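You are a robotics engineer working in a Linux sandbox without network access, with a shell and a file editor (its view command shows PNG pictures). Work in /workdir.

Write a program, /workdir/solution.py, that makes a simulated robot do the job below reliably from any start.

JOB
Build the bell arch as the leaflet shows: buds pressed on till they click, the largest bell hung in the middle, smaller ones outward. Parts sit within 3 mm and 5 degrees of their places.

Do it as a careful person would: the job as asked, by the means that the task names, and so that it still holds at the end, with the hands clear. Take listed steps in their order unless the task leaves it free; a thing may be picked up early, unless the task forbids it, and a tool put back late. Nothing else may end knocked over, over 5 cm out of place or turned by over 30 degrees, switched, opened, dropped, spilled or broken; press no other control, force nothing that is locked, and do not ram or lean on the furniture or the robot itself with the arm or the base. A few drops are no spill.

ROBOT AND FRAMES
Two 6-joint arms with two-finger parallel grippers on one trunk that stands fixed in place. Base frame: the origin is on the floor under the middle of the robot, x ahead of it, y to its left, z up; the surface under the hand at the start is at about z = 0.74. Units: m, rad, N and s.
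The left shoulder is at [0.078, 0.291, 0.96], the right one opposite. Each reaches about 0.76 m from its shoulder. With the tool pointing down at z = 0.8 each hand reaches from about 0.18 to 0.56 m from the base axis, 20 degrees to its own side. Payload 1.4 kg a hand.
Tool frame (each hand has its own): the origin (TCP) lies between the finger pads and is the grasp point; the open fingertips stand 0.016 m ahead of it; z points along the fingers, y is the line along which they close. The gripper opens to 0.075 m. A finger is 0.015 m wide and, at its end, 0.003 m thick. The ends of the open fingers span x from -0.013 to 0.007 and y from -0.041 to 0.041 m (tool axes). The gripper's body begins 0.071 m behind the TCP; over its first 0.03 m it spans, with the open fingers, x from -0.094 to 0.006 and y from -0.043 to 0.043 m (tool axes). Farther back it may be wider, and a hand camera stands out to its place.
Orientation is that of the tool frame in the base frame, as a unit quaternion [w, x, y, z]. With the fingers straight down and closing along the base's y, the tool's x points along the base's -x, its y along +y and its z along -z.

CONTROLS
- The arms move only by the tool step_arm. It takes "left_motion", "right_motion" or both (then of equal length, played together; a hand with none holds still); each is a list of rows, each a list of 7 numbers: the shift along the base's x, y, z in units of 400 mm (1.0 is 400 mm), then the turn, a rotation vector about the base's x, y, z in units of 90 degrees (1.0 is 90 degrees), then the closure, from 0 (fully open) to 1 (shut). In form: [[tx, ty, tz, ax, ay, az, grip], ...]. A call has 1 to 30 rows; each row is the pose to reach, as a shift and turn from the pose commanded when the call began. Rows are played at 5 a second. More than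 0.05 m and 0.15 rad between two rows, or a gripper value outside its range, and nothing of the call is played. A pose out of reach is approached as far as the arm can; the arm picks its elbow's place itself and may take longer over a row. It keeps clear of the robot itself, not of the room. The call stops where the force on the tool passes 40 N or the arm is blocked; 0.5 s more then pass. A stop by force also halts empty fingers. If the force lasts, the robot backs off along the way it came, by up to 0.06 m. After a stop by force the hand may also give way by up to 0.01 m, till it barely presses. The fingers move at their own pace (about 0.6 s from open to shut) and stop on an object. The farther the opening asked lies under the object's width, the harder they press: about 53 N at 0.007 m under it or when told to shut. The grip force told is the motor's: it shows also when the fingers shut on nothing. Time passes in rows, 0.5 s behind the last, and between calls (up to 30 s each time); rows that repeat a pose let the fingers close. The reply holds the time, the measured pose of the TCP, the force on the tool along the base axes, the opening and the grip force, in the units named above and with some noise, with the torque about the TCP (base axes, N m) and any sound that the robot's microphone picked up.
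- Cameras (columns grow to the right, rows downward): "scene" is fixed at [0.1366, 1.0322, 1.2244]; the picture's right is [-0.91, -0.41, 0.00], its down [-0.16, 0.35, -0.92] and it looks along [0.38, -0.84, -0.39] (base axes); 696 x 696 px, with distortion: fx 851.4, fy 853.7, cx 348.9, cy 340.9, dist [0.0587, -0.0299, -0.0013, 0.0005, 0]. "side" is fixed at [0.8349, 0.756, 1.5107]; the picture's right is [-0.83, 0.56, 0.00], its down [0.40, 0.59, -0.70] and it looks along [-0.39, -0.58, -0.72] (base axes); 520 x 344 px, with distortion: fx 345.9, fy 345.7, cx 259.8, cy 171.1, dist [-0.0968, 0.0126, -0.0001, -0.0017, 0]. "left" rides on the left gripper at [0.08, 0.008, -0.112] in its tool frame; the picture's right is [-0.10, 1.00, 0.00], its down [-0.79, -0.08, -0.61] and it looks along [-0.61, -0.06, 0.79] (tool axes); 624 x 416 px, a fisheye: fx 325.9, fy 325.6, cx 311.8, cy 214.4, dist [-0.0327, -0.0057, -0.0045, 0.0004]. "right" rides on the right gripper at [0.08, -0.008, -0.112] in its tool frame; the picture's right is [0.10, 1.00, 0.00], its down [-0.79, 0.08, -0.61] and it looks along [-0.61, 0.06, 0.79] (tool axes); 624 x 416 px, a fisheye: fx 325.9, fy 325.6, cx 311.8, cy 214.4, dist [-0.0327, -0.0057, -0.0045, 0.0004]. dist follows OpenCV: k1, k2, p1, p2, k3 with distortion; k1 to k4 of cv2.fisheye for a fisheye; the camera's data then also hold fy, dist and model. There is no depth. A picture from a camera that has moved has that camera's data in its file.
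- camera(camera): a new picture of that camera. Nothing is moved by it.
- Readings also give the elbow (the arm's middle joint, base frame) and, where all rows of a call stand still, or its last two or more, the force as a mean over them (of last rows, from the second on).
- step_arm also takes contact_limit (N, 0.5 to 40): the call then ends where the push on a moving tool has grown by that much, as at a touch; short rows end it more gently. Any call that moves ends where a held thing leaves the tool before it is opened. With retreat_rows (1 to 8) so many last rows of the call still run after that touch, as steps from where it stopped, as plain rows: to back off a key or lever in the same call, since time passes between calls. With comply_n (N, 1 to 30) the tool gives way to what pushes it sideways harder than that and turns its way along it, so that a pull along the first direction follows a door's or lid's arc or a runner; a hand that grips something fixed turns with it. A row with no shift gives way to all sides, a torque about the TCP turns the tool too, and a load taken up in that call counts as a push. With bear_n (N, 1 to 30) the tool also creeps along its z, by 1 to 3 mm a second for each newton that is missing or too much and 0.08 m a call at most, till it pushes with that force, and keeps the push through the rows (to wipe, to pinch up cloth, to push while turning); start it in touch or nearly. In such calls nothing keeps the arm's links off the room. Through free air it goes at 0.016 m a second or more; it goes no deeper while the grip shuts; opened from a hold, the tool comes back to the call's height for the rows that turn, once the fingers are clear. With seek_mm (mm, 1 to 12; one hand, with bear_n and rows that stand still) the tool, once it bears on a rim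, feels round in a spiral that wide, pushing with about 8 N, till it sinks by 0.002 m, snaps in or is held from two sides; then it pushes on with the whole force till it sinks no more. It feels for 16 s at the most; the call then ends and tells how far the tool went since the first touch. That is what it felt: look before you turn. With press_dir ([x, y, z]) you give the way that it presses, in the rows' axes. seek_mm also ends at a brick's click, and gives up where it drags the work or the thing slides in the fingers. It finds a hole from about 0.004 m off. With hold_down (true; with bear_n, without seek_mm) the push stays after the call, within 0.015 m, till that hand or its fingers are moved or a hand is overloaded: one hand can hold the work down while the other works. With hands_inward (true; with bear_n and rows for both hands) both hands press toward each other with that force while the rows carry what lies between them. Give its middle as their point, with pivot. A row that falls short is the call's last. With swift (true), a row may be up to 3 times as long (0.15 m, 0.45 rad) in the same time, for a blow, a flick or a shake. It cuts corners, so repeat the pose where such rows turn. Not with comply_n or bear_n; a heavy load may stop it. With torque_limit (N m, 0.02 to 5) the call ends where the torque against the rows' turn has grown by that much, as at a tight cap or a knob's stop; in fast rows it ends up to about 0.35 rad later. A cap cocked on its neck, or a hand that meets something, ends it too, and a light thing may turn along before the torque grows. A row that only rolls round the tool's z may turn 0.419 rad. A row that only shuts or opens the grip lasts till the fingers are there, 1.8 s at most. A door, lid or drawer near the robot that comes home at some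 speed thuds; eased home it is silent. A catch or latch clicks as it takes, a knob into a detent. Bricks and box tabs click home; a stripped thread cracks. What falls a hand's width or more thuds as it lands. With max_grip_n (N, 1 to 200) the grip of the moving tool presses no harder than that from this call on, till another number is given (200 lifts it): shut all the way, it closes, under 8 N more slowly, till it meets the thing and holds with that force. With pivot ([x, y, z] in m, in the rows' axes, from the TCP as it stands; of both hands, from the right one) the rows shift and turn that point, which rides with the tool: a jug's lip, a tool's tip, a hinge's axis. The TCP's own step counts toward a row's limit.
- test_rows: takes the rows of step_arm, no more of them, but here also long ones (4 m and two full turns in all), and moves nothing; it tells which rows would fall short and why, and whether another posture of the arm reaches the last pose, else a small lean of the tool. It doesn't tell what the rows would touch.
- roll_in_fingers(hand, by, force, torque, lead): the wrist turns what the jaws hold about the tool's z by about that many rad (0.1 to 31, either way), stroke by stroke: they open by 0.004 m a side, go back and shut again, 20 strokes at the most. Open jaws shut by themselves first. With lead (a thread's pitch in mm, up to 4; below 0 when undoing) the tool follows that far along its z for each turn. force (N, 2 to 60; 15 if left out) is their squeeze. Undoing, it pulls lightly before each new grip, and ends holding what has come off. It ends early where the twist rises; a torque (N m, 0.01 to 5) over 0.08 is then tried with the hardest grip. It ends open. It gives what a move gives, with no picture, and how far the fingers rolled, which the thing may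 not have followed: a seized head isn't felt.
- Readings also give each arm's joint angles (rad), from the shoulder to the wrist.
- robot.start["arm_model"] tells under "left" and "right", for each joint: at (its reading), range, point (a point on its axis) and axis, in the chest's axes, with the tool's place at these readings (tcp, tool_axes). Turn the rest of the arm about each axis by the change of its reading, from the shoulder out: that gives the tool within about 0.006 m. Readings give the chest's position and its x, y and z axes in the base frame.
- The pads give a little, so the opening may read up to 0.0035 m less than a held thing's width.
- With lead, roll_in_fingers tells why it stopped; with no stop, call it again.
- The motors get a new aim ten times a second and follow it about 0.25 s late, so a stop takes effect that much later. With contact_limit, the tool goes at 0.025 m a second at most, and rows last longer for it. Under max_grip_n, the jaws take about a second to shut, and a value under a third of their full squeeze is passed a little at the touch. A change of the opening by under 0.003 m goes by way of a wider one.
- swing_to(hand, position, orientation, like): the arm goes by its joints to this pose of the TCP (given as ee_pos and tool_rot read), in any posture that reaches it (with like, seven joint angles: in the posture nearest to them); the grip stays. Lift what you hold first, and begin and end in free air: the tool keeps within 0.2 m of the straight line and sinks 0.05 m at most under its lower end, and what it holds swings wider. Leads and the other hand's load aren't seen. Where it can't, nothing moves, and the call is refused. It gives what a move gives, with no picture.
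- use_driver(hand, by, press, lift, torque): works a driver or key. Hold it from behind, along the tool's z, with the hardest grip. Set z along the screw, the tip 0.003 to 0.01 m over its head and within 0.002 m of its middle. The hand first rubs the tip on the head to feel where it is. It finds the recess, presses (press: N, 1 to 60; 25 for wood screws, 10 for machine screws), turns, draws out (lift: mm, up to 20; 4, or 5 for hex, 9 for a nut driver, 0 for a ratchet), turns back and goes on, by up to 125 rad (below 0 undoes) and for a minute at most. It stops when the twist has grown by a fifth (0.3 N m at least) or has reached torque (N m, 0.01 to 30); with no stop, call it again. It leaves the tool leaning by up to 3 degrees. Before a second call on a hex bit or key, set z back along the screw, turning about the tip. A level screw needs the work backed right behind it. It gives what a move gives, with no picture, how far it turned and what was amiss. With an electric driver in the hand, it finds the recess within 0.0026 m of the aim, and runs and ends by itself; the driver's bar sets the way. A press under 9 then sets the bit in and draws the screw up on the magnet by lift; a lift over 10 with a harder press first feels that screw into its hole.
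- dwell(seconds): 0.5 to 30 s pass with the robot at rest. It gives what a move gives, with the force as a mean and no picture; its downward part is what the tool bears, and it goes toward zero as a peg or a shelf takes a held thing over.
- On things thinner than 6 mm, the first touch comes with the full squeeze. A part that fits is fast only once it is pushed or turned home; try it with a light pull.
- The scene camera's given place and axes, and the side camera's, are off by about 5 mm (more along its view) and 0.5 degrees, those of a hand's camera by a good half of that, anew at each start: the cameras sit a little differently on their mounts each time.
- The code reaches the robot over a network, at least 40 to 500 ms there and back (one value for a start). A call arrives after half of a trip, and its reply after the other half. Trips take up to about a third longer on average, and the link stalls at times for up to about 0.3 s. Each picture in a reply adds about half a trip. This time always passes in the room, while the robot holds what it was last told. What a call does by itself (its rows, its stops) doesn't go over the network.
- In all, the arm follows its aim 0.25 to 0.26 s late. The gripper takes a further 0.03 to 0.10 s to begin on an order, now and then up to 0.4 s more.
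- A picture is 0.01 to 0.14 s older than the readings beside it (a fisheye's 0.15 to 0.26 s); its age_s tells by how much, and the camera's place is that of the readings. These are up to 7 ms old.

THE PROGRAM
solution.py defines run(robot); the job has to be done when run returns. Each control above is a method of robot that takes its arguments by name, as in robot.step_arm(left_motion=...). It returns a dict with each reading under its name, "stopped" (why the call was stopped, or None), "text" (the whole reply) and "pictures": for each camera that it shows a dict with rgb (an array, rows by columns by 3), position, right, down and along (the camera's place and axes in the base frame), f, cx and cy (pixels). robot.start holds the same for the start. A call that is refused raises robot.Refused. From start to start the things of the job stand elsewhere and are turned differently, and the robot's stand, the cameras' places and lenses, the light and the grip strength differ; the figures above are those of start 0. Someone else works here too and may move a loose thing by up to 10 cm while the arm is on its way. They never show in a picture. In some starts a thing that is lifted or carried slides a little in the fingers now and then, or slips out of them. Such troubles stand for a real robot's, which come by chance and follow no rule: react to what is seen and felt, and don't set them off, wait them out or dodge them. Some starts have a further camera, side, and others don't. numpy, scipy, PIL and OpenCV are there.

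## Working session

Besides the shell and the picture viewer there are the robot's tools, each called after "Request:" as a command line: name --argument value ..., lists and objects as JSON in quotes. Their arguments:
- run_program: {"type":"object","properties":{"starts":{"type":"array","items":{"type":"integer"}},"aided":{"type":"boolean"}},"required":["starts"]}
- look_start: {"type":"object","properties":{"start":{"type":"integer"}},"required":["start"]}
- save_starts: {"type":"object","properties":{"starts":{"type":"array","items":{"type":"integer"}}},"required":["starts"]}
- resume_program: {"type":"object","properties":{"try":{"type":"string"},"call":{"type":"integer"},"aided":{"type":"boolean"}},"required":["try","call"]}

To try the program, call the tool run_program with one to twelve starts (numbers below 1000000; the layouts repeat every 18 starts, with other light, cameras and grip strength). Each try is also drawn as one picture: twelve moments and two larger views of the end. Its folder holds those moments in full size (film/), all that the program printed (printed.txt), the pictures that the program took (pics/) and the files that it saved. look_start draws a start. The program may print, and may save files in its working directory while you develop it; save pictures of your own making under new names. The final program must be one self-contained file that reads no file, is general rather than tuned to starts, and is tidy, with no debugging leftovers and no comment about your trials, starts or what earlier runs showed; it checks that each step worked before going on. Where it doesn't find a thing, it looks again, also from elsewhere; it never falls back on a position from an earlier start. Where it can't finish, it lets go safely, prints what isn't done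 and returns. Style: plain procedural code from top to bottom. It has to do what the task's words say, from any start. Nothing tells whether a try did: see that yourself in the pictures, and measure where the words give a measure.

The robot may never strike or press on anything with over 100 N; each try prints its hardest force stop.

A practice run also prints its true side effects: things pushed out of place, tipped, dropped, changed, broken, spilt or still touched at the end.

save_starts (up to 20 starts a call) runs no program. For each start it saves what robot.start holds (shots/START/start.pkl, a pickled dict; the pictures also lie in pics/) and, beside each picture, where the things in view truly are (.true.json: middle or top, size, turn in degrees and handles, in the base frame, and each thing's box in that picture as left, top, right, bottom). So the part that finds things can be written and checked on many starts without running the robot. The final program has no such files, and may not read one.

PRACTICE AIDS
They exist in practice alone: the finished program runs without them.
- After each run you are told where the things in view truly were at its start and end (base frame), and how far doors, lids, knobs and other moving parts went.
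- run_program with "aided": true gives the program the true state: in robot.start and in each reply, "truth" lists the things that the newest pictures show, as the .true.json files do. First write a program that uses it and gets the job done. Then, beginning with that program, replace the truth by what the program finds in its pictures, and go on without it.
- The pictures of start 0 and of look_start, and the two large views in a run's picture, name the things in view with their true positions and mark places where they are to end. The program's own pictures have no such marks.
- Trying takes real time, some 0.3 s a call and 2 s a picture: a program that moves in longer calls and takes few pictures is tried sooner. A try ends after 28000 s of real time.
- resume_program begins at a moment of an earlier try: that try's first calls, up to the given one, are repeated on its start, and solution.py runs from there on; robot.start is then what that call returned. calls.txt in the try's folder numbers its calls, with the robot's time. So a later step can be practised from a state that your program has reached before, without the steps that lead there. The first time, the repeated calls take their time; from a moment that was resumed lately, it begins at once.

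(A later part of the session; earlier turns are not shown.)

```bash
cd /workdir && sed -n 1,400p src/80_skills.py
```

```text
# ---------------------------------------------------------------- keeping things in sight

def refit(job, thing, views, shift=0.004):
    """Fit a loose thing anew where it is believed to lie. False if it is not there."""
    if thing.kind in ("plinth", "lintel"):
        found = match_shape(job, thing, thing.T, views, [shift, shift, 0.0015, 0.01, 0.02, 0.02], (14, 7, 4, 2), 150, 4.0)
    else:
        found = settled_match(job, thing, thing.T, views, shift, (14, 7, 4, 2), 150)
        found = polish(job, thing, found, views) if found["match"] > 0.25 and len(views) == 1 else found
        unturned = match_shape(job, thing, thing.T, views, np.minimum(resting_spread(thing.T, shift), 0.02), (14, 7, 4, 2), 150)
        found = unturned if thing.T[2, 2] < 0.9 and unturned["match"] > found["match"] - 0.08 else found
    if found["match"] < 0.3 or found["count"] < 25:
        return False
    flipped = thing.kind in BELLS and thing.T[:3, 1] @ found["T"][:3, 1] < 0
    thing.T = found["T"] @ frame(turn(2, np.pi * flipped))
    return True


def holds(arm):
    return arm.opening > arm.least_opening


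def fit_held(job, arm, view):
    """Update where the held thing sits in the fingers, allowing for a slip. False if it is neither there nor screened."""
    thing, back, first = arm.held, inverse(arm.mount), arm.first_grasp
    pivot = inverse(first)[:3, 3]
    targets = [(view, job.shapes[thing.kind], screens(job, view, thing))]
    spin = 0.15 * np.abs(first[:3, 2]) * (thing.kind in BELLS)
    tries = []
    for slack, reaches in ((1, (6, 4, 2, 2)), (3, (14, 7, 3, 2)), (8, (36, 16, 8, 4, 2))):
        spread = np.r_[0.0006 * slack, 0.0005, 0.0006 * slack, np.array([0.02, 0.03 * slack, 0.02]) + spin]
        found = fit(targets, lambda x: [back @ nudged(first, x, pivot)], spread, reaches=reaches, guesses=100 * slack)
        tries.append(dict(found, match=found["match"] - 0.04 * (slack > 1), slipped=slack > 1))
    found = best_match(tries)
    if not holds(arm) or found["match"] < 0.27 or tries[0]["count"] < 30:
        return holds(arm) and tries[0]["count"] < 30
    arm.grasp = nudged(first, found["x"], pivot)
    arm.first_grasp = arm.grasp if found["slipped"] else first
    thing.T = pose(arm) @ arm.grasp
    return True


def arch_parts(job, *kinds):
    return [thing for thing in job.things if (thing.placed or thing.kind == "plinth") and thing.kind in (kinds or KIT)]


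def fit_body(job, view, body, riders, point, spread, searches=((1, (10, 6, 3, 2)), (4, (32, 12, 6, 3, 2)))):
    """Fit some things as one body that turns about this point, and move its riders along. False if it is not seen there."""
    centre, back = frame(p=point), inverse(view["T"])
    targets = [(view, job.shapes[thing.kind], screens(job, view, thing)) for thing in body]

    def change(x):
        return nudged(centre, x) @ inverse(centre)

    tries = [fit(targets, lambda x: back @ change(x) @ np.array([thing.T for thing in body]), slack * np.array(spread),
                 reaches=reaches, guesses=150 * slack) for slack, reaches in searches]
    found = tries[-1] if tries[-1]["match"] > tries[0]["match"] + 0.04 else tries[0]
    if found["match"] < 0.33 or found["count"] < 40:
        return False
    for thing in riders:
        thing.T = change(found["x"]) @ thing.T
    return True


def fit_support(job, view, kind, point):
    """Update the pose of what a part of this kind is to sit on. The posts have some play, and the lintel may lean."""
    if kind in BELLS:
        return fit_body(job, view, arch_parts(job, "lintel"), arch_parts(job, "lintel", "bud", *BELLS), point,
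                        [0.002, 0.002, 0.0015, 0.006, 0.02, 0.008])
    plinth, posts = things_of(job, "plinth")[0], arch_parts(job, "post")
    for post in posts:
        post.T = in_socket(plinth.T, post.slot)
    wood = arch_parts(job, "plinth", "post", "lintel")
    if not fit_body(job, view, wood, arch_parts(job), point, [0.002, 0.002, 0.001, 0.004, 0.004, 0.008]):
        return False
    for post in posts * (kind != "post"):
        fit_body(job, view, [post], [post], post.T[:3, 3], [0.0003, 0.0003, 1e-5, 1e-4, 1e-4, 1e-4], [(1, (3, 2))])
    return True


def posts_stand(job, view):
    """False if the picture shows that a post has left its socket."""
    fits = [match_shape(job, post, post.T, [view], [0.002, 0.002, 0.0005, 0.02, 0.02, 0.001], (10, 5, 3, 2), 100)
            for post in arch_parts(job, "post")]
    return all(found["match"] > 0.3 or found["count"] < 40 for found in fits)


def seated(job, thing, view):
    """Whether the picture shows a part at its place in the arch."""
    if not fit_support(job, view, thing.kind, middle_of(thing)):
        return False
    spot = places_of(job, thing.kind)[thing.slot]
    thing.T = spot.T
    spread = [0.003, 0.003, 0.002, 0.2, 0.2, 0.2] if thing.kind in BELLS else [0.0015] * 3 + [0.01] * 3
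    found = match_shape(job, thing, spot.T, [view], spread, (12, 6, 3, 2), 200)
    miss = misfit(spot.T, found["T"], spot.pivot)
    print("  check", thing.kind, round(found["match"], 2), found["count"], miss[:3] * 1000, miss[3:] / DEG)
    return found["match"] > 0.33 and found["count"] > 30 and np.linalg.norm(miss[:2]) < 0.009 and abs(miss[2]) < 0.005


def confirm(job, thing, views):
    """Whether one of these views, or else of four new ones, shows a part at its place."""
    if any(seated(job, thing, view) for view in views if in_picture(view, pixels_of(view, middle_of(thing)))):
        return True
    for count in range(4):
        views += filter(None, [look_at(job, middle_of(thing), views[len(views) - count:], 0.22, thing)])
        if views and seated(job, thing, views[-1]):
            return True
    return False


def check_placed(job, thing, views):
    """A part that no picture shows at its place is searched for. If it lies nowhere else either, it stays in doubt."""
    thing.seen = confirm(job, thing, views)
    if not thing.seen and not lose(job, thing):
        job.things.append(thing)
    thing.placed = True


# ---------------------------------------------------------------- taking and leaving

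PROBES = ((0, 0), (-1, 0), (1, 0), (-2, 0), (2, 0), (0, 0), (0, 1), (0, -1), (-3, 0), (3, 0), (1, 1), (-1, -1), (1, -1), (-1, 1))


def let_go(job, arm, wider=0.014):
    """Open the fingers and draw them back."""
    if arm.held is not None:
        arm.held.T = pose(arm) @ arm.grasp
    arm.held = None
    set_fingers(job, arm, min(arm.opening + wider, FULL_OPENING), max_grip_n=200)
    glide(job, arm, backed(pose(arm)), 0.012)


def lookout(job, arm, thing, tool):
    """A pose above the grip from which the thing can be seen with the fingers well clear of it."""
    tools = np.array([shifted(backed(tool, back), rise * UP) for back, rise in ((0.07, 0.01), (0.06, 0.0), (0.045, 0.0))])
    marks = rate(job, arm, tools[:, None], np.full(len(tools), arm.asked), obstacles(job, arm, thing))
    return tools[np.argmax(np.minimum(marks, 0.8))]


def look_round(job, point):
    """Look anew at the loose parts near a point, since one of them may have been moved."""
    view = look_at(job, point, [], 0.3)
    for thing in job.things if view else []:
        if thing.kind in STEPS and not thing.placed and np.linalg.norm(middle_of(thing) - point) < 0.2 and not refit(job, thing, [view]):
            lose(job, thing)


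def reach(job, arm, T, tolerance):
    """Take the tool straight to T. False if something holds it up."""
    if glide(job, arm, T, 0.01) and np.linalg.norm(misfit(pose(arm), T)[:3]) < 0.017:
        settle(job, arm, T, tolerance)
    print("  reach", misfit(pose(arm), T)[:3] * 1000, arm.force) if np.linalg.norm(misfit(pose(arm), T)[:3]) > 0.006 else 0
    return np.linalg.norm(misfit(pose(arm), T)[:3]) < 0.011


def approach(job, arm, move):
    """Bring the open fingers from the lookout round a thing, going by pictures. Returns the tool's aim, or None."""
    thing, planned, above, views = move.thing, move.thing.T, pose(arm), []
    for back, shift in ((0.03, 0.004), (0.012, 0.002), (0.0, 0.0)):
        views += [take_view(job, arm)] if shift else []
        seen = not shift or refit(job, thing, views, shift)
        change, tool = misfit(planned, thing.T, move.grip.point), thing.T @ inverse(planned) @ move.take
        if len(views) == 1 and (np.linalg.norm(change[:3]) > 0.008 or np.linalg.norm(change[3:]) > 0.25):
            return None
        if not (seen and reach(job, arm, backed(tool, back), 0.003 if back else 0.0012)):
            break
    else:
        return tool
    glide(job, arm, above, 0.012)
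    job.refused.append((move.hand, move.take))
    print("  blocked" if seen else "  unseen")
    if seen:
        look_round(job, middle_of(thing))
    elif thing.placed:
        check_placed(job, thing, views)
    else:
        lose(job, thing)
    return None


def take(job, move):
    """Close the fingers on a thing. False if that has to be planned anew."""
    arm, thing, grip = job.arms[move.hand], move.thing, move.grip
    arm.asked = grip.gap
    if not (park(job, other_arm(job, arm)) and travel(job, arm, lookout(job, arm, thing, move.take))):
        job.refused.append((move.hand, move.take))
        return False
    tool = approach(job, arm, move)
    if tool is None:
        return False
    set_fingers(job, arm, 0.0, max_grip_n=grip.force)
    print("  take", misfit(pose(arm), tool)[:3] * 1000, round(arm.opening * 1000, 1))
    move.origin, move.take = thing.T, pose(arm)
    if not grip.widths[0] < arm.opening + 0.001 < grip.widths[1]:
        let_go(job, arm, grip.gap - arm.opening)
        job.refused.append((move.hand, move.take))
        return False
    grasp = inverse(pose(arm)) @ thing.T
    arm.held, arm.grasp, arm.least_opening = thing, shifted(grasp, (0, -apply(grasp, grip.point)[1], 0)), 0.5 * grip.widths[0] - 0.001
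    arm.first_grasp, arm.heard, thing.moves = arm.grasp, "", thing.moves + 1
    return True


def spot_now(job, move):
    return places_of(job, move.thing.kind)[move.spot.slot] if move.spot.goal else move.spot


def key_points(arm, spot):
    """The points of the held thing that have to be exact, in the tool's frame."""
    return apply(arm.grasp, [SPAN * MM * Y_AXIS, -SPAN * MM * Y_AXIS] if arm.held.kind == "lintel" else [spot.pivot])


def aim_for(job, arm, move):
    """The tool's pose in which the held thing is at its spot."""
    kind, spot = move.thing.kind, spot_now(job, move)
    tool = spot.T @ inverse(move.spot.T) @ move.leave
    held = tool @ arm.grasp
    if kind == "lintel" and not move.pitch:
        tool = spot.T @ inverse(arm.grasp)
    elif kind in BELLS and spot.goal:
        tool = frame(turn(2, 0.6 * wrap(np.arctan2(*(spot.T[:3, :2].T @ held[:3, 1])), np.pi))) @ tool
    elif not move.pitch:
        tool = frame(rotation(np.cross(held[:3, 2], spot.T[:3, 2]))) @ tool
    tool = shifted(tool, apply(spot.T, spot.pivot) - apply(tool @ arm.grasp, spot.pivot))
    skin = job.shapes[kind]["spots"]
    return shifted(tool, (not spot.goal) * (apply(spot.T, skin)[:, 2].min() - apply(tool @ arm.grasp, skin)[:, 2].min()) * UP)


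def cannot_go_on(job, arm, move, tool, view):
    """Whether the aim is out of reach, a post is missing under the lintel, or a held post has turned so far in the fingers
    that the hand would lack room or see the socket edge on."""
    if joint_room(arm, solve_joints(arm.base, tool)) < 0 or arm.held.kind == "lintel" and not posts_stand(job, view):
        return True
    if arm.held.kind != "post" or np.linalg.norm(misfit(move.leave, tool)[3:]) < 6 * DEG:
        return False
    steep = unit((tool @ arm.mount - tool @ arm.grasp)[:3, 3])[2]
    print("  steep", steep)
    return steep < 0.05 or np.isinf(rate(job, arm, tool[None, None], np.array([arm.opening]), obstacles(job, arm, arm.held))[0])


def line_up(job, arm, move, by, tolerance, hover=None):
    """Bring the held thing to its goal shifted by so much, going by pictures of both. Returns the tool's aim, or None."""
    tool = shifted(aim_for(job, arm, move), by)
    for _ in range(3):
        settle(job, arm, tool, max(tolerance, 0.001), key_points(arm, move.spot), hover)
        view, spot = take_view(job, arm), spot_now(job, move)
        if clicked(arm) or not (fit_held(job, arm, view) and fit_support(job, view, arm.held.kind, apply(spot.T, spot.pivot))):
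            return None
        before, tool = tool, shifted(aim_for(job, arm, move), by)
        if cannot_go_on(job, arm, move, tool, view):
            return None
        if np.linalg.norm(misfit(before, tool)[3:]) > 4 * DEG:
            glide(job, arm, shifted(tool, (hover or 0) * UP), 0.005)
        if max(np.linalg.norm(misfit(before, tool, point)[:3]) for point in key_points(arm, move.spot)) < max(0.003, 2 * tolerance):
            break
    settle(job, arm, tool, tolerance, key_points(arm, move.spot), hover)
    return tool if holds(arm) else None


def unwedge(job, arm, move):
    """A lintel that catches may turn in the fingers and wedge on the pins. If a picture shows that, turn it level where it is."""
    before = arm.grasp
    if arm.held.kind != "lintel" or not fit_held(job, arm, take_view(job, arm)) or np.linalg.norm(misfit(before, arm.grasp)[3:]) < 3 * DEG:
        return False
    home = aim_for(job, arm, move)
    print("  unwedge", misfit(before, arm.grasp)[3:] / DEG)
    glide(job, arm, shifted(home, height_over(arm, home, arm.grasp[None, :3, 3]) * UP), 0.003)
    return True


def enter(job, arm, move, tool):
    """Lower the held part from over the pose where it begins to enter till it is well in. False if it catches."""
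    depth, slack = (0.012, 0.005) if arm.held.kind == "lintel" else (0.007, 0.003)
    points = key_points(arm, move.spot)
    for _ in range(3):
        sink(job, arm, points.mean(0), max(height_over(arm, tool, points.mean(0)[None]) + depth, 0.002))
        if unwedge(job, arm, move):
            break
        if height_over(arm, tool, points) < slack - depth or clicked(arm):
            return True
    return False


def press_on(job, arm):
    """Press the held bud straight down, a little harder each time, till it clicks; then ease off. False if it does not click."""
    start, point = pose(arm), arm.grasp[None, :3, 3]
    for push in (0.005, 0.005, 0.006, 0.007, 0.008, 0.008, 0.008):
        if not clicked(arm):
            glide(job, arm, shifted(start, (height_over(arm, start, point) - push) * UP), 0.003, touching=True)
            print("  press", misfit(pose(arm), start, point[0])[:3] * 1000, arm.force, arm.heard.split())
    play(job, arm, [posture(arm)])
    return clicked(arm)


def push_home(job, arm, move, tool):
    """Push a post or the lintel, once it has entered, down to its seat. False if it sticks on the way."""
    height = height_over(arm, tool, key_points(arm, move.spot))
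    for _ in range(5):
        glide(job, arm, shifted(tool, max(height - 0.014, -0.004) * UP), 0.004, touching=True)
        if unwedge(job, arm, move):
            tool = aim_for(job, arm, move)
        before, height = height, height_over(arm, tool, key_points(arm, move.spot))
        print("  home", round(height * 1000, 1), arm.force)
        if before < 0.01 and height < 0.002 or height > before - 0.002:
            break
    return height < 0.008


def lower_onto(job, arm, move):
    """Lower the held part into its hole or onto its pins. Where it catches, lift it and try beside.

    The camera judges distance least well, and sees a post held low down from the side nearer than it is.
    """
    entry = ENTRY[arm.held.kind] * MM
    if line_up(job, arm, move, move.spot.approach[-1], 0.003) is None:
        return False
    nearer = 2 * (move.grip.name == "belly" and move.grip.tilt > 0)
    for ahead, aside in PROBES:
        across = unit(pose(arm)[:3, 1] * [1, 1, 0])
        beside = 0.001 * aside * across + 0.0012 * (ahead - nearer) * np.cross(across, UP)
        tool = line_up(job, arm, move, entry * UP + beside, 0.0003, 0.007)
        if tool is None or clicked(arm):
            return clicked(arm)
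        entered = enter(job, arm, move, tool)
        print("  lower", ahead, aside, entered, misfit(pose(arm), tool, key_points(arm, move.spot).mean(0))[:3] * 1000, arm.force, arm.heard.split())
        if entered and arm.held.kind == "bud" and press_on(job, arm):
            return True
        if entered and arm.held.kind != "bud" and push_home(job, arm, move, shifted(tool, -entry * UP)) and is_down(job, arm, move):
            return True
        glide(job, arm, shifted(aim_for(job, arm, move), (entry + 0.007) * UP + beside), 0.005)
    return False


def is_down(job, arm, move):
    """Whether a picture agrees that the held part has gone down, rather than having slid up in the fingers."""
    view, spot = take_view(job, arm), spot_now(job, move)
    if holds(arm) and fit_held(job, arm, view):
        fit_support(job, view, arm.held.kind, spot.T[:3, 3])
    height = height_over(arm, spot_now(job, move).T @ inverse(arm.grasp), key_points(arm, spot))
    print("  down", round(height * 1000, 1))
    return height < (0.007 if arm.held.kind == "lintel" else 0.01)


def hang(job, arm, move):
    """Pass the held bell's ring over the hook's tip and down into its dip. Where a picture does not show it there, go back and try anew."""
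    for _ in range(3):
        way = spot_now(job, move).approach[::-1]
        tool = line_up(job, arm, move, way[0], 0.0015)
        if tool is None:
            return False
        for by in way[1:] - way[0]:
            glide(job, arm, shifted(tool, by), 0.005)
            print("  glide", misfit(pose(arm), shifted(tool, by), key_points(arm, move.spot)[0])[:3] * 1000)
            if not holds(arm):
                return False
            settle(job, arm, shifted(tool, by), 0.002, key_points(arm, move.spot))
        view = take_view(job, arm)
        fit_held(job, arm, view)
        fit_support(job, view, arm.held.kind, middle_of(arm.held))
        ahead, aside, above = apply(inverse(spot_now(job, move).T) @ pose(arm) @ arm.grasp, move.spot.pivot) - move.spot.pivot
        print("  hang", np.array([ahead, aside, above]) * 1000)
        if holds(arm) and ahead > -0.005 and abs(aside) < 0.004 and -0.004 < above < 0.012:
            return True
        for by in way[-2::-1] - way[0]:
            glide(job, arm, shifted(tool, by), 0.005)
    return False


def set_down(job, arm, move):
    """Put the held thing at a resting place and see how it has settled. False if it did not get there."""
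    if not travel(job, arm, shifted(aim_for(job, arm, move), 0.025 * UP)):
        return False
    fit_held(job, arm, take_view(job, arm))
    tool = aim_for(job, arm, move)
    tool = shifted(tool, max(FELT_TOP + 0.006 - (apply(tool, HAND_BALLS[:, :3])[:, 2] - HAND_BALLS[:, 3]).min(), 0) * UP)
    glide(job, arm, shifted(tool, 0.008 * UP))
    settle(job, arm, shifted(tool, 0.008 * UP), 0.003, [TCP, arm.grasp[:3, 3]])
    if not holds(arm):
        return False
    glide(job, arm, shifted(tool, -0.003 * UP), 0.004)
    let_go(job, arm, move.grip.gap - arm.opening)
    beside = middle_of(move.thing) - apply(move.spot.T, MIDDLE[move.thing.kind] * MM * UP)
    move.thing.T = shifted(move.spot.T, beside * [1, 1, 0] * (not move.pitch))
    if not refit(job, move.thing, [take_view(job, arm)], 0.006):
        lose(job, move.thing)
    return True


def check_goal(job, arm, move):
    """Check on a part that has left the fingers at its goal."""
    move.thing.T, move.thing.slot = spot_now(job, move).T, move.spot.slot
    check_placed(job, move.thing, [take_view(job, arm)])


def put_in(job, arm, move):
    """Bring the held part into the arch and let it go there. False if it is still in the hand or was lost on the way."""
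    thing, start = move.thing, move.spot.approach[-1]
```

```bash
cd /workdir && cp solution.py tmp/solution_v2.py
```

```text
(no output)
```

Request:
run_program --starts '[182,183,184,185,187,188,189,192,193,194,196,197]' --aided false

```text
start 182: the program ran to its end; ended at 1093 s after 646 calls; force stops 1, the hardest at 40 N; side effects: none; picture: runs/024_start182/film.png
truly, at the start (base frame, m): rosewood plinth middle [0.459, 0.2, 0.775], turned 101.0 degrees; turned post middle [0.526, 0.557, 0.847], turned 59.0 degrees; turned post middle [0.432, -0.178, 0.847], turned 116.0 degrees; lintel middle [0.29, 0.209, 0.799], turned -90.0 degrees; tiny brass bell middle [0.289, -0.066, 0.78], turned -146.0 degrees; small brass bell middle [0.286, 0.511, 0.783], turned 148.0 degrees; medium brass bell middle [0.492, -0.193, 0.786], turned 3.0 degrees; large brass bell middle [0.457, 0.701, 0.752], turned -4.0 degrees; medium brass bell middle [0.347, 0.562, 0.786], turned -80.0 degrees; small brass bell middle [0.274, -0.012, 0.783], turned 115.0 degrees; tiny brass bell middle [0.355, -0.21, 0.78], turned -51.0 degrees; brass bud middle [0.426, 0.548, 0.778], turned 46.0 degrees; brass bud middle [0.568, -0.093, 0.75], turned 76.0 degrees; blue felt board middle [0.374, 0.21, 0.755], turned -90.0 degrees
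truly, at the end (base frame, m): rosewood plinth middle [0.459, 0.2, 0.775], turned 101.0 degrees; turned post middle [0.409, 0.359, 0.862], turned 40.0 degrees; turned post middle [0.473, 0.035, 0.862], turned 140.0 degrees; lintel middle [0.46, 0.201, 0.95], turned 101.0 degrees; tiny brass bell middle [0.453, 0.331, 0.91], turned -79.0 degrees; small brass bell middle [0.461, 0.289, 0.907], turned 101.0 degrees; medium brass bell middle [0.486, 0.162, 0.905], turned -80.0 degrees; large brass bell middle [0.478, 0.204, 0.902], turned -79.0 degrees; medium brass bell middle [0.469, 0.246, 0.905], turned -79.0 degrees; small brass bell middle [0.495, 0.12, 0.907], turned -79.0 degrees; tiny brass bell middle [0.503, 0.078, 0.91], turned -79.0 degrees; brass bud middle [0.474, 0.035, 0.961], turned -80.0 degrees; brass bud middle [0.409, 0.359, 0.961], turned 17.0 degrees; blue felt board middle [0.374, 0.21, 0.755], turned -90.0 degrees

start 183: the program ran to its end; ended at 1015 s after 557 calls; force stops 1, the hardest at 40 N; side effects: none; picture: runs/024_start183/film.png
truly, at the start (base frame, m): rosewood plinth middle [0.383, 0.059, 0.775], turned -91.0 degrees; turned post middle [0.532, 0.236, 0.755], turned 27.0 degrees; turned post middle [0.298, -0.049, 0.847], turned 146.0 degrees; lintel middle [0.229, 0.062, 0.799], turned -91.0 degrees; tiny brass bell middle [0.185, -0.188, 0.78], turned -114.0 degrees; small brass bell middle [0.463, 0.47, 0.783], turned -12.0 degrees; medium brass bell middle [0.339, -0.332, 0.786], turned 92.0 degrees; large brass bell middle [0.369, 0.515, 0.777], turned -119.0 degrees; medium brass bell middle [0.205, 0.353, 0.786], turned -48.0 degrees; small brass bell middle [0.324, -0.184, 0.783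], turned 37.0 degrees; tiny brass bell middle [0.273, -0.42, 0.747], turned -51.0 degrees; brass bud middle [0.27, 0.391, 0.778], turned 93.0 degrees; brass bud middle [0.481, -0.263, 0.76], turned -128.0 degrees; blue felt board middle [0.313, 0.06, 0.755], turned -91.0 degrees; bell arch leaflet middle [0.67, 0.253, 0.873], turned -74.0 degrees
truly, at the end (base frame, m): rosewood plinth middle [0.383, 0.059, 0.775], turned -91.0 degrees; turned post middle [0.405, 0.223, 0.862], turned -14.0 degrees; turned post middle [0.399, -0.106, 0.862], turned 129.0 degrees; lintel middle [0.383, 0.059, 0.95], turned -91.0 degrees; tiny brass bell middle [0.368, 0.188, 0.91], turned 89.0 degrees; small brass bell middle [0.364, -0.027, 0.907], turned -91.0 degrees; medium brass bell middle [0.364, 0.016, 0.905], turned 89.0 degrees; large brass bell middle [0.365, 0.059, 0.902], turned 89.0 degrees; medium brass bell middle [0.366, 0.102, 0.905], turned -91.0 degrees; small brass bell middle [0.367, 0.145, 0.907], turned 89.0 degrees; tiny brass bell middle [0.363, -0.07, 0.91], turned 89.0 degrees; brass bud middle [0.405, 0.223, 0.961], turned -57.0 degrees; brass bud middle [0.399, -0.106, 0.961], turned -35.0 degrees

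start 184: the program ran to its end; ended at 647 s after 420 calls; force stops 0; side effects: none; picture: runs/024_start184/film.png
truly, at the start (base frame, m): rosewood plinth middle [0.453, 0.21, 0.775], turned -91.0 degrees; turned post middle [0.429, 0.545, 0.847], turned 161.0 degrees; turned post middle [0.49, -0.182, 0.847], turned 98.0 degrees; lintel middle [0.298, 0.241, 0.79], turned 94.0 degrees; tiny brass bell middle [0.279, -0.037, 0.78], turned -91.0 degrees; small brass bell middle [0.523, 0.532, 0.783], turned -98.0 degrees; medium brass bell middle [0.423, -0.172, 0.786], turned 30.0 degrees; large brass bell middle [0.456, 0.609, 0.789], turned 111.0 degrees; medium brass bell middle [0.385, 0.607, 0.786], turned 63.0 degrees; small brass bell middle [0.322, -0.004, 0.783], turned -179.0 degrees; tiny brass bell middle [0.399, -0.108, 0.78], turned -40.0 degrees; brass bud middle [0.381, 0.373, 0.778], turned -79.0 degrees; brass bud middle [0.318, -0.182, 0.778], turned 101.0 degrees; blue felt board middle [0.383, 0.211, 0.755], turned -91.0 degrees
truly, at the end (base frame, m): rosewood plinth middle [0.454, 0.21, 0.775], turned -91.0 degrees; turned post middle [0.475, 0.374, 0.862], turned 140.0 degrees; turned post middle [0.469, 0.044, 0.862], turned 99.0 degrees; lintel middle [0.453, 0.21, 0.95], turned -91.0 degrees; tiny brass bell middle [0.437, 0.34, 0.91], turned -91.0 degrees; small brass bell middle [0.437, 0.297, 0.907], turned -91.0 degrees; medium brass bell middle [0.436, 0.254, 0.905], turned 89.0 degrees; large brass bell middle [0.435, 0.211, 0.902], turned 89.0 degrees; medium brass bell middle [0.434, 0.168, 0.905], turned 89.0 degrees; small brass bell middle [0.434, 0.124, 0.907], turned -91.0 degrees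; tiny brass bell middle [0.433, 0.082, 0.91], turned -91.0 degrees; brass bud middle [0.475, 0.374, 0.961], turned 10.0 degrees; brass bud middle [0.469, 0.044, 0.961], turned 68.0 degrees; blue felt board middle [0.383, 0.211, 0.755], turned -91.0 degrees

start 185: the program ran to its end; ended at 856 s after 459 calls; force stops 0; side effects: none; picture: runs/024_start185/film.png
truly, at the start (base frame, m): rosewood plinth middle [0.547, 0.086, 0.775], turned -90.0 degrees; turned post middle [0.473, 0.354, 0.847], turned -161.0 degrees; turned post middle [0.4, -0.321, 0.847], turned 96.0 degrees; lintel middle [0.395, 0.137, 0.79], turned 87.0 degrees; tiny brass bell middle [0.376, -0.163, 0.78], turned -90.0 degrees; small brass bell middle [0.635, 0.383, 0.783], turned -166.0 degrees; medium brass bell middle [0.618, -0.299, 0.786], turned -2.0 degrees; large brass bell middle [0.431, 0.486, 0.789], turned 157.0 degrees; medium brass bell middle [0.342, 0.39, 0.786], turned 34.0 degrees; small brass bell middle [0.631, -0.032, 0.783], turned -33.0 degrees; tiny brass bell middle [0.439, -0.267, 0.78], turned -114.0 degrees; brass bud middle [0.524, 0.369, 0.778], turned -36.0 degrees; brass bud middle [0.526, -0.188, 0.778], turned 112.0 degrees
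truly, at the end (base frame, m): rosewood plinth middle [0.547, 0.086, 0.775], turned -90.0 degrees; turned post middle [0.566, 0.251, 0.862], turned 177.0 degrees; turned post middle [0.565, -0.079, 0.862], turned 166.0 degrees; lintel middle [0.546, 0.086, 0.95], turned -90.0 degrees; tiny brass bell middle [0.529, 0.216, 0.91], turned -90.0 degrees; small brass bell middle [0.529, 0.173, 0.907], turned -90.0 degrees; medium brass bell middle [0.529, 0.044, 0.905], turned 90.0 degrees; large brass bell middle [0.529, 0.087, 0.902], turned 90.0 degrees; medium brass bell middle [0.529, 0.129, 0.905], turned 90.0 degrees; small brass bell middle [0.528, 0.001, 0.907], turned -91.0 degrees; tiny brass bell middle [0.528, -0.043, 0.91], turned -90.0 degrees; brass bud middle [0.566, 0.251, 0.961], turned -69.0 degrees; brass bud middle [0.565, -0.079, 0.961], turned 137.0 degrees

start 187: the program ran to its end; ended at 1171 s after 791 calls; force stops 0; side effects: none; picture: runs/024_start187/film.png
truly, at the start (base frame, m): rosewood plinth middle [0.614, 0.083, 0.772], turned 8.0 degrees; turned post middle [0.475, 0.512, 0.847], turned 15.0 degrees; turned post middle [0.587, -0.062, 0.83], turned -52.0 degrees; lintel middle [0.328, 0.206, 0.799], turned -90.0 degrees; tiny brass bell middle [0.314, -0.044, 0.78], turned -90.0 degrees; small brass bell middle [0.529, 0.546, 0.783], turned -1.0 degrees; medium brass bell middle [0.512, -0.277, 0.75], turned 176.0 degrees; large brass bell middle [0.48, 0.383, 0.789], turned 30.0 degrees; medium brass bell middle [0.392, 0.474, 0.786], turned 38.0 degrees; small brass bell middle [0.367, -0.074, 0.783], turned -4.0 degrees; tiny brass bell middle [0.406, -0.154, 0.78], turned -134.0 degrees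; brass bud middle [0.49, 0.296, 0.778], turned 128.0 degrees; brass bud middle [0.445, -0.069, 0.778], turned 55.0 degrees; blue felt board middle [0.412, 0.207, 0.755], turned -90.0 degrees
truly, at the end (base frame, m): rosewood plinth middle [0.479, 0.214, 0.775], turned -73.0 degrees; turned post middle [0.45, 0.377, 0.862], turned -10.0 degrees; turned post middle [0.544, 0.061, 0.862], turned -33.0 degrees; lintel middle [0.478, 0.213, 0.95], turned -73.0 degrees; tiny brass bell middle [0.498, 0.085, 0.91], turned -73.0 degrees; small brass bell middle [0.437, 0.291, 0.907], turned -73.0 degrees; medium brass bell middle [0.474, 0.167, 0.905], turned -73.0 degrees; large brass bell middle [0.461, 0.208, 0.902], turned 107.0 degrees; medium brass bell middle [0.449, 0.249, 0.905], turned 107.0 degrees; small brass bell middle [0.486, 0.126, 0.907], turned 106.0 degrees; tiny brass bell middle [0.425, 0.332, 0.91], turned -73.0 degrees; brass bud middle [0.544, 0.061, 0.961], turned 92.0 degrees; brass bud middle [0.45, 0.377, 0.961], turned 40.0 degrees; blue felt board middle [0.412, 0.207, 0.755], turned -90.0 degrees

start 188: the program ran to its end; ended at 247 s after 93 calls; force stops 0; side effects: none; picture: runs/024_start188/film.png
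truly, at the start (base frame, m): rosewood plinth middle [0.39, 0.245, 0.775], turned -88.0 degrees; turned post middle [0.541, 0.192, 0.755], turned 33.0 degrees; turned post middle [0.232, -0.01, 0.847], turned 88.0 degrees; lintel middle [0.235, 0.241, 0.799], turned -88.0 degrees; tiny brass bell middle [0.233, -0.108, 0.78], turned 14.0 degrees; small brass bell middle [0.266, 0.657, 0.783], turned -23.0 degrees; medium brass bell middle [0.442, -0.072, 0.786], turned 179.0 degrees; large brass bell middle [0.193, 0.619, 0.789], turned 103.0 degrees; medium brass bell middle [0.283, 0.59, 0.786], turned 164.0 degrees; small brass bell middle [0.306, -0.007, 0.783], turned -88.0 degrees; tiny brass bell middle [0.27, -0.15, 0.78], turned 23.0 degrees; brass bud middle [0.374, 0.525, 0.778], turned -126.0 degrees; brass bud middle [0.324, -0.155, 0.778], turned -120.0 degrees; blue felt board middle [0.32, 0.244, 0.755], turned -88.0 degrees
truly, at the end (base frame, m): rosewood plinth middle [0.39, 0.245, 0.775], turned -88.0 degrees; turned post middle [0.541, 0.192, 0.755], turned 33.0 degrees; turned post middle [0.411, 0.081, 0.862], turned 119.0 degrees; lintel middle [0.235, 0.241, 0.799], turned -88.0 degrees; tiny brass bell middle [0.233, -0.108, 0.78], turned 14.0 degrees; small brass bell middle [0.266, 0.657, 0.783], turned -23.0 degrees; medium brass bell middle [0.442, -0.072, 0.786], turned 179.0 degrees; large brass bell middle [0.193, 0.619, 0.789], turned 103.0 degrees; medium brass bell middle [0.283, 0.59, 0.786], turned 164.0 degrees; small brass bell middle [0.306, -0.007, 0.783], turned -88.0 degrees; tiny brass bell middle [0.27, -0.15, 0.78], turned 23.0 degrees; brass bud middle [0.374, 0.525, 0.778], turned -126.0 degrees; brass bud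 middle [0.324, -0.155, 0.778], turned -120.0 degrees; blue felt board middle [0.32, 0.244, 0.755], turned -88.0 degrees
Not done: 1 of 2 post
Not done: 1 of 1 lintel
Not done: 2 of 2 bud
Not done: 1 of 1 large
Not done: 2 of 2 medium
Not done: 2 of 2 small
Not done: 2 of 2 tiny
Not done: the arch was not seen to stand upright

start 189: the program ran to its end; ended at 849 s after 499 calls; force stops 0; side effects: none; picture: runs/024_start189/film.png
truly, at the start (base frame, m): rosewood plinth middle [0.44, 0.066, 0.775], turned -90.0 degrees; turned post middle [0.525, 0.39, 0.847], turned -169.0 degrees; turned post middle [0.419, -0.257, 0.847], turned -163.0 degrees; lintel middle [0.285, 0.066, 0.799], turned -90.0 degrees; tiny brass bell middle [0.27, -0.184, 0.78], turned -90.0 degrees; small brass bell middle [0.291, 0.416, 0.783], turned 71.0 degrees; medium brass bell middle [0.383, -0.316, 0.786], turned -166.0 degrees; large brass bell middle [0.346, 0.337, 0.789], turned -59.0 degrees; medium brass bell middle [0.267, 0.34, 0.786], turned -147.0 degrees; small brass bell middle [0.562, -0.03, 0.765], turned 12.0 degrees; tiny brass bell middle [0.292, -0.334, 0.78], turned -115.0 degrees; brass bud middle [0.221, 0.175, 0.778], turned 178.0 degrees; brass bud middle [0.434, -0.343, 0.778], turned 9.0 degrees; blue felt board middle [0.37, 0.066, 0.755], turned -90.0 degrees
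truly, at the end (base frame, m): rosewood plinth middle [0.44, 0.066, 0.775], turned -90.0 degrees; turned post middle [0.458, 0.231, 0.862], turned 169.0 degrees; turned post middle [0.459, -0.099, 0.862], turned -143.0 degrees; lintel middle [0.439, 0.066, 0.95], turned -90.0 degrees; tiny brass bell middle [0.422, -0.063, 0.91], turned -90.0 degrees; small brass bell middle [0.422, -0.02, 0.907], turned 90.0 degrees; medium brass bell middle [0.421, 0.023, 0.905], turned -90.0 degrees; large brass bell middle [0.422, 0.066, 0.902], turned -90.0 degrees; medium brass bell middle [0.422, 0.109, 0.905], turned -90.0 degrees; small brass bell middle [0.422, 0.152, 0.907], turned 90.0 degrees; tiny brass bell middle [0.422, 0.195, 0.91], turned -90.0 degrees; brass bud middle [0.458, 0.231, 0.961], turned -46.0 degrees; brass bud middle [0.458, -0.099, 0.961], turned 111.0 degrees

start 192: the program ran to its end; ended at 979 s after 557 calls; force stops 0; side effects: none; picture: runs/024_start192/film.png
truly, at the start (base frame, m): rosewood plinth middle [0.533, 0.196, 0.775], turned -89.0 degrees; turned post middle [0.452, 0.169, 0.847], turned 98.0 degrees; turned post middle [0.66, -0.124, 0.83], turned -17.0 degrees; lintel middle [0.379, 0.193, 0.799], turned -89.0 degrees; tiny brass bell middle [0.321, 0.036, 0.78], turned -55.0 degrees; small brass bell middle [0.61, 0.439, 0.783], turned 106.0 degrees; medium brass bell middle [0.692, -0.017, 0.75], turned -84.0 degrees; large brass bell middle [0.422, 0.45, 0.789], turned -1.0 degrees; medium brass bell middle [0.373, 0.602, 0.786], turned 132.0 degrees; small brass bell middle [0.361, -0.065, 0.783], turned 16.0 degrees; tiny brass bell middle [0.489, -0.224, 0.78], turned 174.0 degrees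; brass bud middle [0.471, 0.511, 0.778], turned 130.0 degrees; brass bud middle [0.528, -0.164, 0.778], turned -56.0 degrees; blue felt board middle [0.463, 0.194, 0.755], turned -89.0 degrees
truly, at the end (base frame, m): rosewood plinth middle [0.533, 0.196, 0.775], turned -89.0 degrees; turned post middle [0.549, 0.362, 0.862], turned 130.0 degrees; turned post middle [0.555, 0.032, 0.862], turned -42.0 degrees; lintel middle [0.533, 0.196, 0.95], turned -89.0 degrees; tiny brass bell middle [0.513, 0.325, 0.91], turned -89.0 degrees; small brass bell middle [0.517, 0.11, 0.907], turned 91.0 degrees; medium brass bell middle [0.516, 0.153, 0.905], turned -89.0 degrees; large brass bell middle [0.515, 0.196, 0.902], turned -89.0 degrees; medium brass bell middle [0.514, 0.239, 0.905], turned 91.0 degrees; small brass bell middle [0.513, 0.282, 0.907], turned 91.0 degrees; tiny brass bell middle [0.517, 0.067, 0.91], turned 91.0 degrees; brass bud middle [0.549, 0.361, 0.961], turned 162.0 degrees; brass bud middle [0.555, 0.032, 0.961], turned -85.0 degrees

start 193: the program ran to its end; ended at 909 s after 536 calls; force stops 0; side effects: none; picture: runs/024_start193/film.png
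truly, at the start (base frame, m): rosewood plinth middle [0.494, 0.048, 0.775], turned -90.0 degrees; turned post middle [0.662, 0.219, 0.807], turned -54.0 degrees; turned post middle [0.619, -0.054, 0.83], turned -23.0 degrees; lintel middle [0.34, 0.048, 0.799], turned -90.0 degrees; tiny brass bell middle [0.34, -0.283, 0.78], turned 165.0 degrees; small brass bell middle [0.574, 0.463, 0.783], turned 51.0 degrees; medium brass bell middle [0.474, -0.322, 0.786], turned 178.0 degrees; large brass bell middle [0.636, 0.315, 0.759], turned 78.0 degrees; medium brass bell middle [0.327, 0.428, 0.786], turned -128.0 degrees; small brass bell middle [0.293, -0.344, 0.783], turned 2.0 degrees; tiny brass bell middle [0.4, -0.326, 0.78], turned 64.0 degrees; brass bud middle [0.438, 0.268, 0.778], turned -98.0 degrees; brass bud middle [0.57, -0.372, 0.778], turned 2.0 degrees; blue felt board middle [0.424, 0.048, 0.755], turned -90.0 degrees
truly, at the end (base frame, m): rosewood plinth middle [0.494, 0.048, 0.775], turned -90.0 degrees; turned post middle [0.513, 0.213, 0.862], turned -12.0 degrees; turned post middle [0.512, -0.117, 0.862], turned -23.0 degrees; lintel middle [0.493, 0.048, 0.95], turned -90.0 degrees; tiny brass bell middle [0.476, -0.081, 0.91], turned 90.0 degrees; small brass bell middle [0.476, 0.134, 0.907], turned 90.0 degrees; medium brass bell middle [0.476, 0.005, 0.905], turned -90.0 degrees; large brass bell middle [0.476, 0.048, 0.902], turned 90.0 degrees; medium brass bell middle [0.476, 0.091, 0.905], turned -90.0 degrees; small brass bell middle [0.476, -0.038, 0.907], turned 90.0 degrees; tiny brass bell middle [0.475, 0.177, 0.91], turned -90.0 degrees; brass bud middle [0.513, 0.213, 0.961], turned -140.0 degrees; brass bud middle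 [0.512, -0.117, 0.961], turned 82.0 degrees

start 194: the program ran to its end; ended at 1024 s after 582 calls; force stops 0; side effects: none; picture: runs/024_start194/film.png
truly, at the start (base frame, m): rosewood plinth middle [0.589, 0.158, 0.775], turned 88.0 degrees; turned post middle [0.443, 0.311, 0.847], turned 93.0 degrees; turned post middle [0.472, -0.059, 0.847], turned 109.0 degrees; lintel middle [0.344, 0.145, 0.79], turned 91.0 degrees; tiny brass bell middle [0.366, -0.075, 0.78], turned -91.0 degrees; small brass bell middle [0.387, 0.511, 0.783], turned 26.0 degrees; medium brass bell middle [0.619, -0.232, 0.786], turned -42.0 degrees; large brass bell middle [0.461, 0.587, 0.789], turned -38.0 degrees; medium brass bell middle [0.384, 0.39, 0.786], turned -91.0 degrees; small brass bell middle [0.481, 0.046, 0.783], turned -94.0 degrees; tiny brass bell middle [0.522, -0.21, 0.78], turned -179.0 degrees; brass bud middle [0.607, 0.501, 0.778], turned -46.0 degrees; brass bud middle [0.466, -0.25, 0.778], turned 83.0 degrees; blue felt board middle [0.468, 0.174, 0.755], turned -91.0 degrees
truly, at the end (base frame, m): rosewood plinth middle [0.483, 0.219, 0.775], turned 92.0 degrees; turned post middle [0.458, 0.383, 0.862], turned 109.0 degrees; turned post middle [0.471, 0.054, 0.862], turned 129.0 degrees; lintel middle [0.484, 0.219, 0.95], turned 92.0 degrees; tiny brass bell middle [0.497, 0.349, 0.91], turned -88.0 degrees; small brass bell middle [0.505, 0.134, 0.907], turned 92.0 degrees; medium brass bell middle [0.503, 0.177, 0.905], turned -88.0 degrees; large brass bell middle [0.502, 0.221, 0.902], turned -87.0 degrees; medium brass bell middle [0.5, 0.263, 0.905], turned -88.0 degrees; small brass bell middle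 [0.498, 0.306, 0.907], turned -88.0 degrees; tiny brass bell middle [0.507, 0.091, 0.91], turned -88.0 degrees; brass bud middle [0.471, 0.054, 0.961], turned -146.0 degrees; brass bud middle [0.458, 0.383, 0.961], turned -162.0 degrees

start 196: the program ran to its end; ended at 1186 s after 575 calls; force stops 0; side effects: none; picture: runs/024_start196/film.png
truly, at the start (base frame, m): rosewood plinth middle [0.394, 0.248, 0.775], turned -90.0 degrees; turned post middle [0.377, 0.781, 0.754], turned -7.0 degrees; turned post middle [0.302, 0.144, 0.847], turned -78.0 degrees; lintel middle [0.24, 0.248, 0.799], turned -90.0 degrees; tiny brass bell middle [0.227, 0.022, 0.78], turned 91.0 degrees; small brass bell middle [0.242, 0.622, 0.783], turned 30.0 degrees; medium brass bell middle [0.269, -0.133, 0.786], turned 33.0 degrees; large brass bell middle [0.36, 0.568, 0.789], turned 145.0 degrees; medium brass bell middle [0.194, 0.559, 0.786], turned -82.0 degrees; small brass bell middle [0.323, 0.014, 0.783], turned -178.0 degrees; tiny brass bell middle [0.373, -0.11, 0.78], turned 84.0 degrees; brass bud middle [0.507, 0.432, 0.751], turned -89.0 degrees; brass bud middle [0.36, -0.035, 0.778], turned -101.0 degrees; blue felt board middle [0.324, 0.248, 0.755], turned -90.0 degrees
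truly, at the end (base frame, m): rosewood plinth middle [0.394, 0.248, 0.775], turned -90.0 degrees; turned post middle [0.412, 0.084, 0.862], turned -6.0 degrees; turned post middle [0.412, 0.413, 0.862], turned -32.0 degrees; lintel middle [0.393, 0.248, 0.95], turned -90.0 degrees; tiny brass bell middle [0.376, 0.12, 0.91], turned 90.0 degrees; small brass bell middle [0.376, 0.163, 0.907], turned -90.0 degrees; medium brass bell middle [0.376, 0.206, 0.905], turned 90.0 degrees; large brass bell middle [0.376, 0.249, 0.902], turned 90.0 degrees; medium brass bell middle [0.376, 0.292, 0.905], turned -90.0 degrees; small brass bell middle [0.376, 0.334, 0.907], turned -90.0 degrees; tiny brass bell middle [0.376, 0.377, 0.91], turned 90.0 degrees; brass bud middle [0.412, 0.413, 0.961], turned 40.0 degrees; brass bud middle [0.412, 0.084, 0.961], turned -144.0 degrees; blue felt board middle [0.324, 0.248, 0.755], turned -90.0 degrees; bell arch leaflet middle [0.621, 0.448, 0.873], turned -90.0 degrees

start 197: the program ran to its end; ended at 1106 s after 663 calls; force stops 0; side effects: none; picture: runs/024_start197/film.png
truly, at the start (base frame, m): rosewood plinth middle [0.376, 0.201, 0.775], turned -89.0 degrees; turned post middle [0.446, 0.592, 0.847], turned 163.0 degrees; turned post middle [0.519, 0.092, 0.83], turned 34.0 degrees; lintel middle [0.221, 0.199, 0.799], turned -89.0 degrees; tiny brass bell middle [0.193, -0.018, 0.78], turned 54.0 degrees; small brass bell middle [0.244, 0.453, 0.783], turned 79.0 degrees; medium brass bell middle [0.53, -0.178, 0.75], turned -98.0 degrees; large brass bell middle [0.376, 0.693, 0.752], turned 6.0 degrees; medium brass bell middle [0.415, 0.536, 0.786], turned 145.0 degrees; small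 brass bell middle [0.289, -0.05, 0.783], turned -89.0 degrees; tiny brass bell middle [0.369, -0.155, 0.78], turned -46.0 degrees; brass bud middle [0.335, 0.529, 0.778], turned 33.0 degrees; brass bud middle [0.251, -0.207, 0.778], turned 61.0 degrees; blue felt board middle [0.306, 0.2, 0.755], turned -89.0 degrees; bell arch leaflet middle [0.639, 0.371, 0.873], turned -95.0 degrees
truly, at the end (base frame, m): rosewood plinth middle [0.376, 0.201, 0.775], turned -89.0 degrees; turned post middle [0.392, 0.367, 0.862], turned 142.0 degrees; turned post middle [0.397, 0.036, 0.862], turned 13.0 degrees; lintel middle [0.375, 0.201, 0.95], turned -89.0 degrees; tiny brass bell middle [0.356, 0.33, 0.91], turned 91.0 degrees; small brass bell middle [0.359, 0.115, 0.907], turned 91.0 degrees; medium brass bell middle [0.359, 0.158, 0.905], turned 91.0 degrees; large brass bell middle [0.358, 0.201, 0.902], turned -89.0 degrees; medium brass bell middle [0.358, 0.244, 0.905], turned 91.0 degrees; small brass bell middle [0.356, 0.287, 0.907], turned -91.0 degrees; tiny brass bell middle [0.36, 0.072, 0.91], turned -89.0 degrees; brass bud middle [0.392, 0.367, 0.961], turned 63.0 degrees; brass bud middle [0.397, 0.036, 0.961], turned 51.0 degrees; blue felt board middle [0.306, 0.2, 0.755], turned -89.0 degrees
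```

```bash
cd /workdir; cat runs/024_start188/calls.txt | cut -c1-170 | tail -100; ls runs/024_start188/pics | wc -l
```

```text
1 4.2 s step_arm
2 4.5 s camera
3 7.8 s step_arm
4 8.1 s camera
5 11.5 s step_arm
6 11.8 s camera
7 15.7 s step_arm
8 16.0 s camera
9 20.4 s step_arm
10 20.7 s camera
11 23.6 s step_arm
12 23.9 s camera
13 26.3 s step_arm
14 26.7 s camera
15 28.7 s step_arm
16 29.0 s camera
17 32.3 s step_arm
18 32.6 s camera
19 36.0 s step_arm
20 36.3 s camera
21 40.0 s step_arm
22 40.3 s camera
23 45.1 s step_arm
24 45.5 s camera
25 49.1 s step_arm
26 49.4 s camera
27 52.0 s step_arm
28 52.3 s camera
29 85.1 s step_arm
30 90.0 s step_arm
31 90.3 s camera
32 92.6 s step_arm
33 93.0 s camera
34 94.8 s step_arm
35 96.2 s step_arm
36 97.4 s step_arm
37 98.7 s step_arm
38 100.7 s step_arm
39 101.0 s camera
40 106.0 s step_arm
41 107.4 s step_arm
42 107.7 s camera
43 109.6 s step_arm
44 111.0 s step_arm
45 111.3 s camera
46 113.2 s step_arm
47 114.6 s step_arm
48 116.1 s step_arm
49 117.5 s step_arm
50 119.0 s step_arm
51 120.4 s step_arm
52 122.2 s step_arm
53 124.3 s step_arm
54 125.7 s step_arm
55 126.0 s camera
56 127.6 s step_arm
57 129.5 s step_arm
58 129.8 s camera
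59 135.8 s step_arm
60 141.2 s step_arm
61 141.6 s camera
62 147.3 s step_arm
63 152.7 s step_arm
64 153.0 s camera
65 158.4 s step_arm
66 158.7 s camera
67 162.8 s step_arm
68 168.3 s step_arm
69 168.6 s camera
70 174.3 s step_arm
71 178.8 s step_arm
72 179.1 s camera
73 183.4 s step_arm
74 183.7 s camera
75 190.4 s step_arm
76 190.7 s camera
77 194.4 s step_arm
78 194.7 s camera
79 203.9 s step_arm
80 204.2 s camera
81 207.7 s step_arm
82 212.4 s step_arm
83 212.7 s camera
84 219.3 s step_arm
85 224.7 s step_arm
86 225.1 s camera
87 227.6 s step_arm
88 227.9 s camera
89 231.3 s step_arm
90 231.6 s camera
91 234.9 s step_arm
92 235.2 s camera
93 247.3 s step_arm
78
```

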